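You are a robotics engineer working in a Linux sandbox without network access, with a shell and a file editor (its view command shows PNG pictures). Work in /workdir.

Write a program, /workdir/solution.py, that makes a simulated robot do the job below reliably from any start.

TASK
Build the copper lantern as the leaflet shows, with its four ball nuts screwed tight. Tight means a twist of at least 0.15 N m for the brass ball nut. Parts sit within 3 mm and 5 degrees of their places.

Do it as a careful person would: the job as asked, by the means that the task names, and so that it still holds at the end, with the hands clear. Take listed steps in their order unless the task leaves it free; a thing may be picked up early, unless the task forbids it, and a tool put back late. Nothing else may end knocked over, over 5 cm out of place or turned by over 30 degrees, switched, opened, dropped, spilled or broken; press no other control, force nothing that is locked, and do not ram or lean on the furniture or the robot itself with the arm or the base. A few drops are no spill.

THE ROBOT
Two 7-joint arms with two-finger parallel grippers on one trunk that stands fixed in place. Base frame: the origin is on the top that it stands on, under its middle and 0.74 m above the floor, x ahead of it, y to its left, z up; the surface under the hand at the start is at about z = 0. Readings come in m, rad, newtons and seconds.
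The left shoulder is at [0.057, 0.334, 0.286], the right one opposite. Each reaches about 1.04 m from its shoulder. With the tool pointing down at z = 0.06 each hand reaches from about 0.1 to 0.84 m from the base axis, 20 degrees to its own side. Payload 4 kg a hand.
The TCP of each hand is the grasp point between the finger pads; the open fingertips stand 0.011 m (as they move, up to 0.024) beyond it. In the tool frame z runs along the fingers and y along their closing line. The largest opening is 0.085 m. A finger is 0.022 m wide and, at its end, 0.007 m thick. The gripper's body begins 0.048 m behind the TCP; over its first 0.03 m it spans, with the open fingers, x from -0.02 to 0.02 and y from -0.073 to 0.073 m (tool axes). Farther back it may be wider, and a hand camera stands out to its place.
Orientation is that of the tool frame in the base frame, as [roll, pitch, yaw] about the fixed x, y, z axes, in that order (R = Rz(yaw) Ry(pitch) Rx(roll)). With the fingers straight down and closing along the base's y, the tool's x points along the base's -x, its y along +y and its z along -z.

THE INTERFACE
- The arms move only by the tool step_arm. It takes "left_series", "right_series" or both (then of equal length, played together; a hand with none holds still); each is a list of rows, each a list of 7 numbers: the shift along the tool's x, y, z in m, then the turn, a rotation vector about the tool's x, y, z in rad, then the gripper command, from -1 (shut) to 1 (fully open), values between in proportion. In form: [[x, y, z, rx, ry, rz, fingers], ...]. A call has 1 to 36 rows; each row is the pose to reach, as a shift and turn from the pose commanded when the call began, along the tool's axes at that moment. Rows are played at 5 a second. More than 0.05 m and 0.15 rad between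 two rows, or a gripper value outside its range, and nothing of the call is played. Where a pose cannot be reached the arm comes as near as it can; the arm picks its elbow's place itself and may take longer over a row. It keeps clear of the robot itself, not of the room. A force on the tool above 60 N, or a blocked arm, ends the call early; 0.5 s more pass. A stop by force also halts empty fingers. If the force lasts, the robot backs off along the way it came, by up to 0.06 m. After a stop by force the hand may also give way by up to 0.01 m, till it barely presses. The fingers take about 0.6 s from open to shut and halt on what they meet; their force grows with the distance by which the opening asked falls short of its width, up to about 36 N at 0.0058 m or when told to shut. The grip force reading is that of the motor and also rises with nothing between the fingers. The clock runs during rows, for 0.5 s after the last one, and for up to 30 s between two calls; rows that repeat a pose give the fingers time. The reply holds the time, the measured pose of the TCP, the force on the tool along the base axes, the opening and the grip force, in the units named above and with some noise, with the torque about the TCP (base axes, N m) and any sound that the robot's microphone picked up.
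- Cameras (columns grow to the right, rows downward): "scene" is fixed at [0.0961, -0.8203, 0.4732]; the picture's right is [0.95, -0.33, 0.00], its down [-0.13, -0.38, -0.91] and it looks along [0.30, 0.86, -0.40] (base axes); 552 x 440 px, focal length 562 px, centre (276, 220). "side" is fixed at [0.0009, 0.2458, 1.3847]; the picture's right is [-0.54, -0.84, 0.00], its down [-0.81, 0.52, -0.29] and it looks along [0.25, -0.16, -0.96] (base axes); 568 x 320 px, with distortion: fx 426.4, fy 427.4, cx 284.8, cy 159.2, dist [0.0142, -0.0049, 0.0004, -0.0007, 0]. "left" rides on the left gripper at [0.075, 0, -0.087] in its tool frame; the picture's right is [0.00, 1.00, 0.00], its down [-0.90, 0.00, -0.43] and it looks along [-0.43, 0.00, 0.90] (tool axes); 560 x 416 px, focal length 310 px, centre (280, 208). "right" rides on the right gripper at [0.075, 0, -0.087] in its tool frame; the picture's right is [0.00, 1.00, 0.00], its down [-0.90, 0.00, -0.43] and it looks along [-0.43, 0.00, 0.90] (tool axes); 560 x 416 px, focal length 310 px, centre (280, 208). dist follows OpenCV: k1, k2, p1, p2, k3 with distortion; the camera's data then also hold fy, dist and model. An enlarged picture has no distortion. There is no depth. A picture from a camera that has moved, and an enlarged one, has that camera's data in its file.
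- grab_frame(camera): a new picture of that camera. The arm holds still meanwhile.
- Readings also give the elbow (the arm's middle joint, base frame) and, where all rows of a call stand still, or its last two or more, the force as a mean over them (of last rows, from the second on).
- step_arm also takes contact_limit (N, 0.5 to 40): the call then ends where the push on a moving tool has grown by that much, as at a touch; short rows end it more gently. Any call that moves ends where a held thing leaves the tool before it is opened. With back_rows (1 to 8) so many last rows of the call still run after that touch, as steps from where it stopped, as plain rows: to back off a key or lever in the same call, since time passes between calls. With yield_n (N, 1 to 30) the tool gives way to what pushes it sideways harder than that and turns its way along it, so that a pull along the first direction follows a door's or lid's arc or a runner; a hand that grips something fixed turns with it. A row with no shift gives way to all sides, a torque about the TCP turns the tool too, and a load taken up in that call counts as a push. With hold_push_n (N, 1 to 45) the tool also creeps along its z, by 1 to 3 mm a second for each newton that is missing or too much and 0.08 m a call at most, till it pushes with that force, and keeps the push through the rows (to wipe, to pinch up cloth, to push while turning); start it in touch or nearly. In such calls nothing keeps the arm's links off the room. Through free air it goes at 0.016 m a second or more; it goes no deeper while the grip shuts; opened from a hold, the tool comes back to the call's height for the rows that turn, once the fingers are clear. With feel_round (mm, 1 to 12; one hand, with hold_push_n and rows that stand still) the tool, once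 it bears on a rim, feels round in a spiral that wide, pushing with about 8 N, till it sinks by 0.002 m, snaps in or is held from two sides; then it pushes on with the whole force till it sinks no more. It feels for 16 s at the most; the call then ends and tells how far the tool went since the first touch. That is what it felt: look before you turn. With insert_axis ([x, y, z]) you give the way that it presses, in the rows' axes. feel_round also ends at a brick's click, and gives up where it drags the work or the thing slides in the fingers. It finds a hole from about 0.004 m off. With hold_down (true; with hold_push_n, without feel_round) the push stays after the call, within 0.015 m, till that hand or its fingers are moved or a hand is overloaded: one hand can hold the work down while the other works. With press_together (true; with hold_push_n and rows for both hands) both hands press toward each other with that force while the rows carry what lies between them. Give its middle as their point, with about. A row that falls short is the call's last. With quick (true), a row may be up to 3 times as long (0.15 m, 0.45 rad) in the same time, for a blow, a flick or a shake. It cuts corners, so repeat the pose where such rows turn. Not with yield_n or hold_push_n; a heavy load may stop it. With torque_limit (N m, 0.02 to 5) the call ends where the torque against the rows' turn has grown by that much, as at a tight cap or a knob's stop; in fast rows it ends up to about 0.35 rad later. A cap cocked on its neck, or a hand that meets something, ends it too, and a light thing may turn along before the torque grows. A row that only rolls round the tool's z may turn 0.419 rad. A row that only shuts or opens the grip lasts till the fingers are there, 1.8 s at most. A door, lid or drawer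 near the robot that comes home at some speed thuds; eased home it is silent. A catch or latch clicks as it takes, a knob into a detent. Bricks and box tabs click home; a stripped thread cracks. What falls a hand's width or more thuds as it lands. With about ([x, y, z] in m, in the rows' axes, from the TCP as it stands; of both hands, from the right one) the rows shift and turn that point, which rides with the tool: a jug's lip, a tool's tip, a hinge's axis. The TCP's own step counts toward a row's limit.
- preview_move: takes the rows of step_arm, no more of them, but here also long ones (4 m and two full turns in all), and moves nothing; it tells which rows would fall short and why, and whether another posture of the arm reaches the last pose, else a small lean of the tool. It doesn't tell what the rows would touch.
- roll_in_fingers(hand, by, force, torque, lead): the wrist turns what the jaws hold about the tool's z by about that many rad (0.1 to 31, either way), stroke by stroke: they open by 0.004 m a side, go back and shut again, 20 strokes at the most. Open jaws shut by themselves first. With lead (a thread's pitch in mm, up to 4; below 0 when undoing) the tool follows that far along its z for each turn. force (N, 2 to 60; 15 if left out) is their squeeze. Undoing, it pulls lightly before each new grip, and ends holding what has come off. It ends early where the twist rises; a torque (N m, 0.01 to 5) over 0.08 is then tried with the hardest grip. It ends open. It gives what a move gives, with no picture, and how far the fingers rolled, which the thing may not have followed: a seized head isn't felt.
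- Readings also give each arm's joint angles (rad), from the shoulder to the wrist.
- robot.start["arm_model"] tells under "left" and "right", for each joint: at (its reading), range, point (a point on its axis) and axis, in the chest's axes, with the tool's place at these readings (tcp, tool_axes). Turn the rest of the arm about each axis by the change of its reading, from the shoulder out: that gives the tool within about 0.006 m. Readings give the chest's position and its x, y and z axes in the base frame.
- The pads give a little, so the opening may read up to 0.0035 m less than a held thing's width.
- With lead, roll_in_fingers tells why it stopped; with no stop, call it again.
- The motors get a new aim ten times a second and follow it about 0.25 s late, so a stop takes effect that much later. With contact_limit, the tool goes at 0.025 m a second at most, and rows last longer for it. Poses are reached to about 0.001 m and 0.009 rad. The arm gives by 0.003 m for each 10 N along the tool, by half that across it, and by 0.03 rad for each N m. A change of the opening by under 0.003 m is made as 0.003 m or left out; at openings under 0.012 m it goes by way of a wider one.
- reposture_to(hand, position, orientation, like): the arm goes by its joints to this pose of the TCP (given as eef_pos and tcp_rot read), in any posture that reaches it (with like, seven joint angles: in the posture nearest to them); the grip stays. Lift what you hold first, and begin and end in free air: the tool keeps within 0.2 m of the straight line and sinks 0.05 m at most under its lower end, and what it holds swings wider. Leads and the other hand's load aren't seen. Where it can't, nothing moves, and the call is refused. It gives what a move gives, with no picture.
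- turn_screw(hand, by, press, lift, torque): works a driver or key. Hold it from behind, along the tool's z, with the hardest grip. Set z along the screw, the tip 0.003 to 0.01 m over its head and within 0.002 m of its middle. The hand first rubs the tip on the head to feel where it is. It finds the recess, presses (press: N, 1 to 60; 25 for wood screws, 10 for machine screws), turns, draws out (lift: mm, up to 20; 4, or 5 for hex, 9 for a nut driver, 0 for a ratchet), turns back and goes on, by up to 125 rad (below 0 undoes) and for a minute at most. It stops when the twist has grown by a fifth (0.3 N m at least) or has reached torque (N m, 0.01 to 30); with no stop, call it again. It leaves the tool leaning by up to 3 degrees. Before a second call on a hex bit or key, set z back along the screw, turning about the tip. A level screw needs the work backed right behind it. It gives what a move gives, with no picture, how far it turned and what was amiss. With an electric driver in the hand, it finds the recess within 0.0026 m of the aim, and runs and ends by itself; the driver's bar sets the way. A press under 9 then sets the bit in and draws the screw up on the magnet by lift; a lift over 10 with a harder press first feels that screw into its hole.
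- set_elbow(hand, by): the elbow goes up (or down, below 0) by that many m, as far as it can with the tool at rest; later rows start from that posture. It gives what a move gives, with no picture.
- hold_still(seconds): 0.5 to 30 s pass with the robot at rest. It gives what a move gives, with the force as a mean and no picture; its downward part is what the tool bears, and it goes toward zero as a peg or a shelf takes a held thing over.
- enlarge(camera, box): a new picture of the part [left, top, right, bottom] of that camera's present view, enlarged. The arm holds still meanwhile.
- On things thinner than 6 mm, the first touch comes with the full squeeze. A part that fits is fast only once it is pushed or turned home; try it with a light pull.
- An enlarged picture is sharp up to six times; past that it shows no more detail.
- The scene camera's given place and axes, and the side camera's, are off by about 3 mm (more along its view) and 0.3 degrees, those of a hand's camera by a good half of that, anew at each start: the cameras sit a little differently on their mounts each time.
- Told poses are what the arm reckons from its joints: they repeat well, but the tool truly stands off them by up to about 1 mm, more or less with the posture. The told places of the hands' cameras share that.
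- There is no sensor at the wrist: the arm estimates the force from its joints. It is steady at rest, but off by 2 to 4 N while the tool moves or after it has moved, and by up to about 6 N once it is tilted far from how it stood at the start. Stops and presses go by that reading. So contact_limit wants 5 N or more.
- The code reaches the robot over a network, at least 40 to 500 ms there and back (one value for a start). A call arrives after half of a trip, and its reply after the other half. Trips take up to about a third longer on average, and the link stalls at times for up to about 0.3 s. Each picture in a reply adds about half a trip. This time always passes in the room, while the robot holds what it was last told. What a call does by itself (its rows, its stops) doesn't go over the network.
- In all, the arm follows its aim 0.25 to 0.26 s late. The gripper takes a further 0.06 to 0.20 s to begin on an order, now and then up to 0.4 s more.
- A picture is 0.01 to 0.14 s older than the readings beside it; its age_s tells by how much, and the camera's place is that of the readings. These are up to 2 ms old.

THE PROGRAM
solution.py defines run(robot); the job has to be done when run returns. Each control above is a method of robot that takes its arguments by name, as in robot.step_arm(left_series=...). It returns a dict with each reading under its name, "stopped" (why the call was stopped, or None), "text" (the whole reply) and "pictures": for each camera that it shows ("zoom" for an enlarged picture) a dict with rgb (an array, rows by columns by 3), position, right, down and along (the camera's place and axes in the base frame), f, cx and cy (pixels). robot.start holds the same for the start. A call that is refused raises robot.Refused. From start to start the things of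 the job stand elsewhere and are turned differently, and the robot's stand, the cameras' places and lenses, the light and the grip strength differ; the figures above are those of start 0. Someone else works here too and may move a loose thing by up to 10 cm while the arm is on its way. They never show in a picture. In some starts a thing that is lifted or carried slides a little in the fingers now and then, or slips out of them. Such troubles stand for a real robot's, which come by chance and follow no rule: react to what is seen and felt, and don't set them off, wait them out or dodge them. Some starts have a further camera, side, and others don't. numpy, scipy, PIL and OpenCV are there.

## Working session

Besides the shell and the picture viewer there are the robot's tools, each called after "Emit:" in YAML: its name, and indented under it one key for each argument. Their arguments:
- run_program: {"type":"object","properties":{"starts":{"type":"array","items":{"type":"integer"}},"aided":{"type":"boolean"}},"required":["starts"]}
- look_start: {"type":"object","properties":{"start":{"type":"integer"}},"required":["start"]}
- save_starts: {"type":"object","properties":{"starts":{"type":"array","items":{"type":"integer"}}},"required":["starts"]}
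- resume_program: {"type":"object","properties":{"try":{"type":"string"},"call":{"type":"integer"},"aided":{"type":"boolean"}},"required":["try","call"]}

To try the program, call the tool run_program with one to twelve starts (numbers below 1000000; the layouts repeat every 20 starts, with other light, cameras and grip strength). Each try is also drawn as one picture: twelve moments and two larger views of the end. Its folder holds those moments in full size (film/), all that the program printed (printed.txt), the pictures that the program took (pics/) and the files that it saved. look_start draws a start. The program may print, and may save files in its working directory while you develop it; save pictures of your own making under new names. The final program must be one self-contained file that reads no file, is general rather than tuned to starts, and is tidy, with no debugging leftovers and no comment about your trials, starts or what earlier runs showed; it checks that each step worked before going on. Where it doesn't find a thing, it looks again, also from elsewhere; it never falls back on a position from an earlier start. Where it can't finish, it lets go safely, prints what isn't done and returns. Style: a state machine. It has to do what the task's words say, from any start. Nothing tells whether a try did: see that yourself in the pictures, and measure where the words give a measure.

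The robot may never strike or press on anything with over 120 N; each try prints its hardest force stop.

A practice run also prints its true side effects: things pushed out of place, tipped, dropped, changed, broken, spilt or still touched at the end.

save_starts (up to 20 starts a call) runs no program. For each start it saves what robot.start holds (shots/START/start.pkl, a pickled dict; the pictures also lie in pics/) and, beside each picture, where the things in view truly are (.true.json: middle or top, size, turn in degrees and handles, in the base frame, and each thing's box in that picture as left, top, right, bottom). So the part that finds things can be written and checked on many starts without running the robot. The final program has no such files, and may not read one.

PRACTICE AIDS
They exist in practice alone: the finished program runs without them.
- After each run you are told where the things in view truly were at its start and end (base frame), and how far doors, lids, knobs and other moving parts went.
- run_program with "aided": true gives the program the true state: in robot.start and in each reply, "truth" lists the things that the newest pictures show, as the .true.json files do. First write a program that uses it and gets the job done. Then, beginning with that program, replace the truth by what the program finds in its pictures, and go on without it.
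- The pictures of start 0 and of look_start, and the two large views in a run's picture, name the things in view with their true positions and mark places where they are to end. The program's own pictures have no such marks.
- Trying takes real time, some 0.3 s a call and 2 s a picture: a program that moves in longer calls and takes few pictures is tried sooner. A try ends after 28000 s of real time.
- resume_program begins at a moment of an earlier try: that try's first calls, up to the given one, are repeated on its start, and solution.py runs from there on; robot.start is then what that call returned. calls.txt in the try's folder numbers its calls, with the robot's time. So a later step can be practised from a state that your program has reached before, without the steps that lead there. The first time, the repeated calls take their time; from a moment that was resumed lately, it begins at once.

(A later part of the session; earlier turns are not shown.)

```bash
cd /workdir; wc -l src/*; cat src/a_geometry.py src/b_models.py
```

```text
   98 src/a_geometry.py
  240 src/b_models.py
  369 src/c_vision.py
  239 src/d_arm.py
  496 src/e_world.py
  535 src/f_machine.py
 1977 total
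"""Builds the copper lantern with two arms, guided by the hand cameras."""
import contextlib
import copy
import enum
import functools
import itertools

import cv2
import numpy as np
from scipy import ndimage
from scipy.optimize import least_squares
from scipy.spatial import ConvexHull
from scipy.spatial.transform import Rotation

MM = 0.001
UP = np.array([0.0, 0.0, 1.0])
QUARTERS = [k * np.pi / 2 for k in range(4)]


class Trouble(Exception):
    """A step did not work out; the state machine decides how to go on."""


# ---------------------------------------------------------------- poses (4 x 4)

def pose(position=(0, 0, 0), turn=(0, 0, 0)):
    T = np.eye(4)
    T[:3, :3] = Rotation.from_rotvec(np.array(turn, float)).as_matrix()
    T[:3, 3] = position
    return T


def upright(x=0.0, y=0.0, z=0.0, yaw=0.0):
    return pose((x, y, z), (0, 0, yaw))


def inv(T):
    out = np.eye(4)
    out[:3, :3] = T[:3, :3].T
    out[:3, 3] = -T[:3, :3].T @ T[:3, 3]
    return out


def apply(T, points):
    return np.asarray(points, float) @ T[:3, :3].T + T[:3, 3]


def shifted(T, by):
    out = T.copy()
    out[:3, 3] += by
    return out


def raised(T, by):
    return shifted(T, UP * by)


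def turn_of(T):
    return Rotation.from_matrix(T[:3, :3]).as_rotvec()


def yaw_of(T):
    return np.arctan2(T[1, 0] - T[0, 1], T[0, 0] + T[1, 1])


def level(T):
    return upright(*T[:3, 3], yaw_of(T))


def grounded(T):
    return upright(*T[:2, 3], 0, yaw_of(T))


def tilt_of(T):
    return np.arccos(np.clip(T[2, 2], -1, 1))


def bearing(T):
    """The direction in which the z axis is tilted."""
    return np.arctan2(T[1, 2], T[0, 2])


def wrap(angle, period=2 * np.pi):
    return (angle + period / 2) % period - period / 2


def norm(v):
    return np.linalg.norm(v, axis=-1)


def unit(v):
    return v / np.maximum(norm(v), 1e-12)[..., None]


def apart(A, B):
    """Level distance between two poses."""
    return norm(A[:2, 3] - B[:2, 3])


# ---------------------------------------------------------------- models (drawn in mm)

class Solid:
    """A convex body, for clearances and for what hides what."""

    def __init__(self, corners):
        self.corners = np.array(corners, float) * MM
        hull = ConvexHull(self.corners)
        planes = np.unique(hull.equations.round(6), axis=0)
        self.normals, self.offsets = planes[:, :3], planes[:, 3]
        self.triangles = self.corners[hull.simplices]

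    def gap(self, points):
        """Distance of points from the body (never too large), below 0 inside."""
        return (points @ self.normals.T + self.offsets).max(axis=-1)

    def hides(self, eye, points, grown):
        """Which points the body, grown by a margin, hides from the eye."""
        start = self.normals @ eye + self.offsets - grown
        slope = (points - eye) @ self.normals.T
        cross = -start / np.where(np.abs(slope) < 1e-9, 1e-9, slope)
        enter = np.where(slope < -1e-9, cross, 0).max(axis=1)
        leave = np.where(slope < -1e-9, 1, cross).min(axis=1)
        return enter < np.minimum(leave, 1)

    def skin(self, spacing):
        points = []
        for a, b, c in self.triangles:
            n = int(max(norm(b - a), norm(c - a), norm(c - b)) / spacing) + 1
            i, j = np.triu_indices(n + 1)
            points.append(a + np.outer(i / n, b - a) + np.outer((j - i) / n, c - a))
        points = np.vstack(points)
        return points[np.unique((points / spacing).round(), axis=0, return_index=True)[1]]


def block(half_x, half_y, low, high, at=(0, 0)):
    return Solid([(at[0] + x, at[1] + y, z)
                  for x in (-half_x, half_x) for y in (-half_y, half_y) for z in (low, high)])


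def drum(radius, low, high, at=(0, 0), top_at=None):
    angles = np.arange(16) * np.pi / 8
    return Solid([(x + radius * np.cos(a), y + radius * np.sin(a), z)
                  for a in angles for z, (x, y) in ((low, at), (high, top_at or at))])


# An edge is a row per sample: point, tangent and, for the outline of a round body, its radius.

def line(a, b, count, radius=0.0):
    a, b = np.array(a, float), np.array(b, float)
    points = a + np.outer((np.arange(count) + 0.5) / count, b - a)
    return np.c_[points * MM, np.tile(unit(b - a), (count, 1)), np.full(count, radius * MM)]


def ring(radius, z, count, at=(0, 0)):
    a = (np.arange(count) + 0.5) * 2 * np.pi / count
    points = np.c_[at[0] + radius * np.cos(a), at[1] + radius * np.sin(a), np.full(count, z)]
    return np.c_[points * MM, -np.sin(a), np.cos(a), np.zeros((count, 2))]


def rectangle(half_x, half_y, z, counts, at=(0, 0)):
    x, y = at
    return np.vstack(
        [line((x - half_x, y + s * half_y, z), (x + half_x, y + s * half_y, z), counts[0]) for s in (-1, 1)]
        + [line((x + s * half_x, y - half_y, z), (x + s * half_x, y + half_y, z), counts[1]) for s in (-1, 1)])


def tube(radius, low, high, count, at=(0, 0)):
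    return np.vstack([line((*at, low), (*at, high), count, s * radius) for s in (-1, 1)])


def dome(radius, z, count):
    edge = ring(0, z, count)
    edge[:, 6] = radius * MM
    return edge


def placed(edge, T):
    return np.c_[apply(T, edge[:, :3]), edge[:, 3:6] @ T[:3, :3].T, edge[:, 6]]


def round_spots(radius, z, count=4):
    return ring(radius, z, count)[:, :3]


class Shape:
    """Outline, bodies and colour of one kind of thing. Its origin is the middle of its foot.

    `bold` edges show from afar and `fine` ones only from near by. `period` is the turn about z
    after which it looks the same (0 if round). `spots` are points that show its `colour`.
    """

    def __init__(self, name, bold, fine, solids, period=0.0, colour=None, spots=None, stored_at=0):
        self.name, self.solids, self.period = name, solids, period
        self.bold, self.edges = np.vstack(bold), np.vstack(bold + fine)
        self.colour, self.spots = colour, spots
        self.stored_at = stored_at * MM
        self.corners = np.vstack([s.corners for s in solids])
        self.radius = norm(self.corners[:, :2]).max()
        self.height = self.corners[:, 2].max()
        self.middle = UP * self.height / 2
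        self.part = np.eye(4)

    def toppled(self, tilt, outline):
        """The shape that it has lying on its side or head; `part` is then the thing's own pose in it."""
        T = pose(turn=(0, np.radians(tilt), 0)) @ pose(-self.middle)
        T = raised(T, -apply(T, self.corners)[:, 2].min())
        edges, domed = placed(outline, T), (outline[:, 6] != 0) & (outline[:, 5] == 0)
        edges[domed, 3:6] = outline[domed, 3:6]
        solids = [Solid(apply(T, solid.corners) / MM) for solid in self.solids]
        hidden = np.any([solid.hides(UP, edges[:, :3] + np.abs(edges[:, 6:]) * UP, -0.4 * MM) for solid in solids], 0)
        period = 0 if tilt == 180 else np.pi if self is POST else 2 * np.pi
        lying = Shape(self.name, [edges[~hidden][::4]], [], solids, period, self.colour,
                      round_spots(4, 0, 5) + apply(T, self.middle))
        lying.edges, lying.part = edges, T
        return lying


RODS = [(52, 52), (-52, 52), (-52, -52), (52, -52)]

BASE = Shape(
    "lantern base",
    [rectangle(68, 68, 25, (10, 10)), ring(19.5, 25, 12)]
    + [rectangle(43.1, 3.5, 25, (6, 1), (0, s)) for s in (-52, 52)]
    + [rectangle(3.5, 43.1, 25, (1, 6), (s, 0)) for s in (-52, 52)],
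    [rectangle(68, 68, 25, (16, 16)), rectangle(68, 68, 0, (8, 8)), ring(19.5, 25, 28)]
    + [rectangle(43.1, 3.5, 25, (8, 2), (0, s)) for s in (-52, 52)]
    + [rectangle(3.5, 43.1, 25, (2, 8), (s, 0)) for s in (-52, 52)]
    + [edge for at in RODS for edge in (tube(2.8, 32, 132, 12, at), tube(3, 135.5, 143, 5, at), ring(2, 145, 12, at))],
    [block(68, 68, 0, 25)] + [drum(3, 25, 145, at) for at in RODS],
    np.pi / 2, "walnut", np.vstack([round_spots(26, 25), round_spots(42, 25, 6)]))

ROD_TIP = Shape("rod tip", [ring(2, 145, 24), tube(3, 136.5, 143, 8)], [], [drum(3, 130, 144)])

HOLDER = Shape(
    "candle holder",
    [ring(23.5, 36, 32)],
    [ring(23.5, 36, 28), ring(21.1, 36, 48), ring(23.5, 26, 40), ring(17.9, 6.8, 40), ring(17.9, 0.6, 40)],
    [drum(23.5, 26, 36), drum(17.9, 0, 7), drum(6, 7, 26)],
    0, "copper", round_spots(15, 33, 6))

TEA_LIGHT = Shape(
    "tea light",
    [ring(19.1, 18.4, 32)], [ring(19.1, 18.4, 48), ring(19, 0, 40), tube(19, 3, 16, 4)], [drum(19, 0, 18.5)],
    0, "white", round_spots(12, 19, 6))

POST = Shape(
    "post",
    [ring(7.45, 100, 12), ring(4.3, 100, 8), tube(7.45, 10, 90, 6)],
    [ring(7.45, 100, 32), ring(4.3, 100, 20), tube(7.45, 8, 92, 18), ring(7.45, 93.3, 24),
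     ring(7.45, 7, 32), ring(7.45, 0, 40)],
    [drum(7.4, 0, 100)],
    0, "metal", np.array([(0, 0, z * MM) for z in (30, 50, 70, 85)]), stored_at=10)

PANE = Shape(
    "pane",
    [rectangle(41.45, 2.2, 110, (10, 1))]
    + [line((x, y, 20), (x, y, 106), 3) for x in (-41.8, 41.8) for y in (-2.4, 2.4)],
    [rectangle(41.45, 2.2, 110, (12, 0))]
    + [line((s * x, -1.2, z), (s * x, 1.2, z), 12) for s in (-1, 1) for x, z in ((41.45, 110), (41.8, 0.4))]
    + [line((x, -1.4, 105), (x, 1.4, 105), 4) for x in (-41.8, 41.8)]
    + [line((x, y, 3), (x, y, 104), 12) for x in (-41.8, 41.8) for y in (-2.4, 2.4)],
    [block(41.8, 2.4, 0, 110)],
    np.pi, "metal", np.array([(0, 0, z * MM) for z in (40, 60, 80, 100)]), stored_at=6)

FRAME = Shape(
    "top frame",
    [rectangle(65.9, 65.9, 10, (10, 10)), rectangle(37, 37, 10, (6, 6))] + [ring(4.9, 10, 4, at) for at in RODS],
    [rectangle(65.9, 65.9, 10, (22, 22)), rectangle(37, 37, 10, (14, 14)), rectangle(66, 66, 0, (10, 10))]
    + [ring(4.9, 10, 12, at) for at in RODS],
    [block(66, 15, 0, 10, (0, s)) for s in (-51, 51)] + [block(15, 66, 0, 10, (s, 0)) for s in (-51, 51)],
    np.pi / 2, "walnut", round_spots(58, 10, 8), stored_at=12)

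NUT = Shape(
    "ball nut",
    [ring(12.9, 14.4, 24)], [ring(12.9, 14.4, 56), ring(12.9, 4.3, 48), dome(9, 14.7, 32), ring(9.1, 14.4, 24)],
    [drum(12.7, 4.3, 14.4), drum(7, 0, 20), drum(2.5, 20, 23.3)],
    0, "brass", np.vstack([round_spots(5, 20, 3), round_spots(9.5, 14, 5)]), stored_at=10)

VENTS = [placed(ring(3.05, 0, 6), upright(yaw=a) @ pose((21.95 * MM, y * MM, 29.8 * MM), (0, 0.905, 0)))
         for a in QUARTERS for y in (-8, 0, 8)]

ROOF = Shape(
    "roof",
    [rectangle(39.15, 39.15, 8, (8, 8)), ring(6, 73, 6)]
    + [line((x, y, 8), (x / 5, y / 5, 48), 3) for x in (-39, 39) for y in (-39, 39)],
    [rectangle(39.15, 39.15, 8, (18, 18)), ring(6, 73, 24), ring(9, 70, 20), ring(9, 58, 20), tube(9, 59, 68, 4)]
    + VENTS,
    [Solid([(x, y, z) for x in (-39, 39) for y in (-39, 39) for z in (4, 8)] + [(0, 0, 57.5)]),
     drum(9, 58, 70), drum(6, 70, 73)],
    np.pi / 2, "copper", round_spots(30, 18, 8))

# How each part may come to rest after a fall, with the edges that show then.
POSTURES = {shape: [shape] + [shape.toppled(tilt, np.vstack(edges)) for tilt in tilts] for shape, tilts, edges in (
    (HOLDER, (78, 180), [HOLDER.edges, tube(23.5, 27, 35, 6), tube(17.9, 1, 6, 4), tube(5, 10, 22, 8)]),
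    (TEA_LIGHT, (90, 135), [ring(19.1, 18.4, 56), ring(19, 0, 56), tube(19, 2, 17, 12)]),
    (POST, (90,), [tube(7.45, 3, 97, 28)] + [ring(r, z, n) for z in (0, 100) for r, n in ((7.45, 48), (4.3, 16))]),
    (PANE, (), []),
    (FRAME, (), []),
    (NUT, (90, 135, 150, 180), [NUT.edges, ring(6.1, 0.6, 24), ring(3.2, 0, 24), tube(6.2, 0.5, 3.8, 4),
                                tube(12.9, 5, 14, 8)]),
    (ROOF, (115,), [ROOF.edges, rectangle(39.15, 39.15, 4, (14, 14))]))}

POST_RACK = Shape("post rack", [rectangle(52, 104.5, 10, (10, 18))], [],
                  [block(52, 104.5, 0, 10)] + [drum(3, 10, 40, (-32, y)) for y in (-78, -26, 26, 78)], 2 * np.pi)
PANE_RACK = Shape("pane rack", [rectangle(55, 100, 19, (10, 18))], [], [block(55, 100, 0, 19)], np.pi)
FRAME_REST = Shape("frame rest", [rectangle(8, 36, 12, (1, 14))], [],
                   [block(8, 60, 0, 12)] + [block(60, 8, 0, 12, (0, y)) for y in (-51, 51)], np.pi)

# The robot's own stand: two arm pedestals with their shoulders, and the camera mast.
STAND = ([drum(49, 0, 220, (60, y)) for y in (-330, 330)] + [drum(62, 220, 340, (60, y)) for y in (-330, 330)]
         + [drum(59, 0, 85), block(98, 34, 83, 108, (-17, 0)), drum(23, 100, 800, (2, 0), (-180, 0))])


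def fingertip_reach(opening):
    """How far the fingertips stand beyond the TCP; the fingers swing forward as they shut."""
    return np.sqrt(0.057 ** 2 - (opening / 2 - 0.006) ** 2) - 0.033


def finger_solids(opening):
    half, tip = opening / 2 / MM, fingertip_reach(opening) / MM
    elbow = 63 + 10 * half / 42.5
    pad = [(half, tip), (half + 7.5, tip), (half + 14, tip - 7), (half + 14, tip - 38), (half, tip - 38)]
    link = [(half, tip - 37), (half + 20, tip - 35), (half + 31, tip - 44), (elbow, -62), (elbow, -86), (4, -86)]
    return [Solid([(x, side * y, z) for x in (-width, width) for y, z in outline])
            for side in (-1, 1) for width, outline in ((11, pad), (20, link))]


HAND_BODY = [block(20, 42, -100, -48), drum(39, -180, -96), block(12, 16, -121, -79, (-43, 0)),
             block(18, 14, -119, -79, (83, 0)), block(17, 7, -128, -97, (52, 0)),
             block(25, 47, -168, -135, (59, 0)), drum(47, -360, -180)]


@functools.cache
def hand_skin(opening_mm):
    """Points all over the hand and wrist, in the tool frame."""
    return np.vstack([s.skin(0.005) for s in finger_solids(opening_mm * MM)]
                     + [s.skin(0.009) for s in HAND_BODY[:-1]] + [HAND_BODY[-1].skin(0.02)])
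```

```bash
cd /workdir; cat src/d_arm.py
```

```text
# ---------------------------------------------------------------- arms

UPPER_ARM, FOREARM, HAND_LENGTH = 0.4208, 0.3143, 0.31
WIDEST = 0.085
LONGEST_CALL = 36
SETTLING_ROWS = 4
PITCH = 1 * MM


def tool_pose(position, heading, lean=0.0):
    """Fingers down, the camera standing out toward `heading`, the fingers leaning that way too."""
    return upright(*position, heading) @ pose(turn=(np.pi, 0, 0)) @ pose(turn=(0, lean, 0))


def heading_of(tool):
    return np.arctan2(tool[0, 1], -tool[1, 1])


def lean_of(tool):
    return np.arctan2(tool[2, 0], -tool[2, 2])


def plumb(tool):
    return tool_pose(tool[:3, 3], heading_of(tool))


def blend(start, end, share):
    return shifted(start @ pose(turn=share * turn_of(inv(start) @ end)), share * (end - start)[:3, 3])


def straight(start, end, stride=0.04):
    """Poses along the straight way from one pose to another."""
    count = int(max(norm((end - start)[:3, 3]) / stride, norm(turn_of(inv(start) @ end)) / 0.12)) + 1
    return [blend(start, end, k / count) for k in range(1, count + 1)]


def nearest_on(path, T):
    """The pose on a path that lies nearest to T."""
    options = []
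    for a, b in zip(path, path[1:]):
        way = b[:3, 3] - a[:3, 3]
        options.append(blend(a, b, np.clip((T - a)[:3, 3] @ way / max(way @ way, 1e-12), 0, 1)))
    return min(options, key=lambda option: mismatch(option, T))


def mismatch(A, B):
    """One length for how far two poses differ in place and turn."""
    return norm(A[:3, 3] - B[:3, 3]) + 0.1 * norm(turn_of(inv(A) @ B))


class Arm:
    """One arm with its gripper and camera. `at` is the measured pose and `aim` the commanded one."""

    def __init__(self, robot, side):
        self.robot, self.side = robot, side
        self.sign = 1 if side == "left" else -1
        self.shoulder = np.array([0.057, 0.334 * self.sign, 0.286])
        self.read(robot.start)
        self.aim, self.asked = self.at, WIDEST
        self.lens = Lens(robot.start["pictures"][side], self.at)
        self.parking = tool_pose((0.33, 0.55 * self.sign, 0.38), -self.sign * (np.pi / 2 - 0.2))

    def read(self, reply):
        turn = Rotation.from_euler("xyz", reply[self.side + "_tcp_rot"]).as_rotvec()
        self.at = pose(reply[self.side + "_eef_pos"], turn)
        self.opening = reply[self.side + "_grip_width"]
        self.joints = np.array(reply[self.side + "_joint angles"])
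        return reply

    # ------------------------------------------------------------ reach

    def posture(self, tool):
        """Joint angles for a pose with the elbow on top, and the span from shoulder to wrist."""
        wrist = tool[:3, 3] - HAND_LENGTH * tool[:3, 2] - self.shoulder
        azimuth, span = np.arctan2(wrist[1], wrist[0]), norm(wrist)
        elbow = np.arccos(np.clip((span ** 2 - UPPER_ARM ** 2 - FOREARM ** 2) / (2 * UPPER_ARM * FOREARM), -1, 1))
        lift = np.arccos(wrist[2] / span) - np.arctan2(FOREARM * np.sin(elbow), UPPER_ARM + FOREARM * np.cos(elbow))
        hand = inv(upright(yaw=azimuth) @ pose(turn=(0, lift + elbow, 0))) @ tool
        swivel = wrap(np.arctan2(hand[1, 2], hand[0, 2]), np.pi)
        hand = upright(yaw=-swivel) @ hand
        bend, roll = np.arctan2(hand[0, 2], hand[2, 2]), np.arctan2(-hand[1, 0], -hand[1, 1])
        return np.array([-azimuth, lift, 0, elbow, swivel, bend, roll]) * ([self.sign, 1] * 4)[:7], span

    def strain(self, tool):
        """How near a pose comes to the arm's limits: 0 at ease, infinite out of reach."""
        joints, span = self.posture(tool)
        spare = np.array([(span - 0.252) / 0.03, (0.722 - span) / 0.04, (1.95 - abs(joints[5])) / 0.3,
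                          (2.85 - abs(joints[6])) / 0.4, (1.3 - abs(joints[4])) / 0.8, (2.1 - abs(joints[0])) / 0.3])
        return np.inf if spare.min() < 0 else (np.maximum(1 - spare, 0) ** 2).sum()

    def way(self, start, end):
        """A path through free air that keeps off the shoulder and never winds the wrist past its stop."""
        ends, rolls = [], []
        for tool in (start, end):
            rolls.append(inv(tool_pose(tool[:3, 3], heading_of(tool), lean_of(tool))) @ tool)
            x, y, _ = tool[:3, 3] - HAND_LENGTH * tool[:3, 2] - self.shoulder
            azimuth = np.arctan2(y, x)
            ends.append((np.hypot(x, y), azimuth, tool[2, 3], wrap(heading_of(tool) - azimuth), lean_of(tool)))
        first, last = np.array(ends)
        if start is self.aim:
            first[3] = wrap(first[3] + self.sign * self.joints[6]) - self.sign * self.joints[6]
        sweep, nearest = last[1] - first[1], min(first[0], last[0], 0.32)

        def between(share):
            radius, azimuth, z, twist, lean = first + (last - first) * share
            radius = max(radius * np.cos(sweep / 2) / max(np.cos((share - 0.5) * sweep), 1e-3), nearest)
            tool = tool_pose((0, 0, z), azimuth + twist, lean)
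            tool[:2, 3] = self.shoulder[:2] + radius * np.array([np.cos(azimuth), np.sin(azimuth)])
            tool = tool @ blend(*rolls, share)
            return shifted(tool, HAND_LENGTH * tool[:3, 2] * (1, 1, 0))

        for count in itertools.count(2, 2):
            shares = np.linspace(0, 1, count + 1)[1:-1]
            path = [between(s - np.sin(2 * np.pi * s) / (4 * np.pi)) for s in shares] + [end]
            steps = [inv(a) @ b for a, b in zip([start] + path, path)]
            if all(norm(D[:3, 3]) < 0.047 and norm(turn_of(D)) < 0.145 for D in steps) or count > 200:
                return path

    def round_about(self, point):
        """Four poses with the camera on all sides of a point, or as near to that as the arm gets."""
        way = point[:2] - self.shoulder[:2]
        x, y = self.shoulder[:2] + unit(way) * np.clip(norm(way), 0.2, 0.64)
        return [tool_pose((x, y, point[2]), np.arctan2(way[1], way[0]) + self.sign * twist)
                for twist in (-2.2, -0.75, 0.75, 2.2)]

    def can_follow(self, stations):
        """Asks the robot whether the arm gets through these poses, one after the other."""
        ways = [self.way(a, b) for a, b in zip([self.aim] + stations, stations)]
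        path = [T for way in ways for T in way[::-(len(way) // (LONGEST_CALL // len(ways)) + 1)][::-1]]
        try:
            reply = self.robot.preview_move(**{self.side + "_series": self.rows(path)})
        except self.robot.Refused:
            return True
        return "every row is in reach" in reply["text"]

    # ------------------------------------------------------------ moves

    def rows(self, path):
        steps = [inv(self.aim) @ T for T in path]
        return [[*D[:3, 3].tolist(), *turn_of(D).tolist(), 2 * self.asked / WIDEST - 1] for D in steps]

    def play(self, path, **options):
        """Follows a list of poses; returns why the arm stopped early, or None."""
        while path:
            rows = list(itertools.takewhile(lambda row: norm(row[3:6]) < 3, self.rows(path[:LONGEST_CALL])))
            played, path = [self.aim] + path[:len(rows)], path[len(rows):]
            reply = self.read(self.robot.step_arm(**{self.side + "_series": rows}, **options))
            self.aim = nearest_on(played, self.at) if reply["stopped"] else played[-1]
            if mismatch(self.aim, self.at) > 0.012:
                self.aim = self.at
                return reply["stopped"] or "the arm fell short"
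            if reply["stopped"]:
                return reply["stopped"]
        return None

    def follow(self, path, **options):
        stop = self.play(path, **options)
        if stop:
            raise Trouble(f"{self.side} arm: {stop}")

    def settle_at(self, tool):
        """At rest in free air the tool follows its aim closely, so what remains is a slip in `aim`."""
        slip = mismatch(self.aim, self.at)
        self.aim = blend(self.aim, self.at, 1 if slip > 2 * MM else 0.3)
        if slip > 2 * MM:
            self.follow(straight(self.aim, tool) + [tool] * SETTLING_ROWS)

    def swing(self, tool):
        """Goes through free air and comes to rest."""
        self.follow(self.way(self.aim, tool) + [tool] * SETTLING_ROWS)
        self.settle_at(tool)

    def slide(self, tool, stride=0.03):
        """Goes straight and comes to rest."""
        self.follow(straight(self.aim, tool, stride) + [tool] * SETTLING_ROWS)
        self.settle_at(tool)

    def nudge(self, by):
        self.follow([shifted(self.aim, by)] * SETTLING_ROWS)

    def feel(self, path, force):
        """Follows a path until the hand meets this force; returns whether it did."""
        stop = self.play(path + path[-1:] * SETTLING_ROWS, contact_limit=force)
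        if stop and "as much as was asked" not in stop:
            raise Trouble(f"{self.side} arm: {stop}")
        return bool(stop)

    def rise_to(self, z):
        """Goes straight up, gently at first, and comes to rest."""
        rise = z - self.aim[2, 3]
        if rise > 2 * MM:
            eased, top = raised(self.aim, min(rise, 0.016)), raised(self.aim, rise)
            self.follow(straight(self.aim, eased, 0.0045) + straight(eased, top, 0.025) + [top] * SETTLING_ROWS)
            self.settle_at(top)

    def grip(self, opening):
        self.asked = opening
        self.follow([self.aim] * 4)

    def roll(self, by, torque):
        """Turns a nut on; returns how far the fingers rolled and whether they met the torque."""
        reply = self.read(self.robot.roll_in_fingers(hand=self.side, by=by, force=20, torque=torque, lead=PITCH / MM))
        self.aim, self.asked = self.at, self.opening
        return reply["fingers rolled"], "the torque asked" in (reply["stopped"] or "")

    def raise_elbow(self):
        with contextlib.suppress(self.robot.Refused):
            self.read(self.robot.set_elbow(hand=self.side, by=0.3))

    def park(self):
        """Goes out of the other arm's way, and puts the elbow back on top."""
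        if mismatch(self.aim, self.parking) < 0.01:
            return
        self.swing(self.parking)
        if np.abs(self.joints - self.posture(self.parking)[0]).max() > 0.6:
            self.unwind()

    def unwind(self):
        self.read(self.robot.reposture_to(
            hand=self.side, position=self.parking[:3, 3].tolist(), like=self.posture(self.parking)[0].tolist(),
            orientation=Rotation.from_matrix(self.parking[:3, :3]).as_euler("xyz").tolist()))
        self.read(self.robot.hold_still(seconds=1))
        self.aim = self.at

    def look(self, points=None, margin=0.01):
        """A picture of the hand camera, enlarged round some points if they are given."""
        whole = self.lens.size
        corner, size = np.zeros(2), whole
        if points is not None:
            seen = apply(inv(self.at @ self.lens.mount @ self.lens.error), points)
            depths = np.maximum(seen[:, 2:], 0.03)
            low = np.clip(((seen[:, :2] - margin) / depths).min(axis=0) * self.lens.f + whole / 2, 0, whole)
            high = np.clip(((seen[:, :2] + margin) / depths).max(axis=0) * self.lens.f + whole / 2, 0, whole)
            size = whole * np.clip(((high - low) / whole).max(), 1 / 5, 1)
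            corner = np.clip((low + high - size) / 2, 0, whole - size)
        reply = self.robot.enlarge(camera=self.side, box=[round(v) for v in (*corner, *(corner + size))])
        return View(reply["pictures"]["zoom"], self.lens, self.at, max(self.opening, 7 * MM))
```

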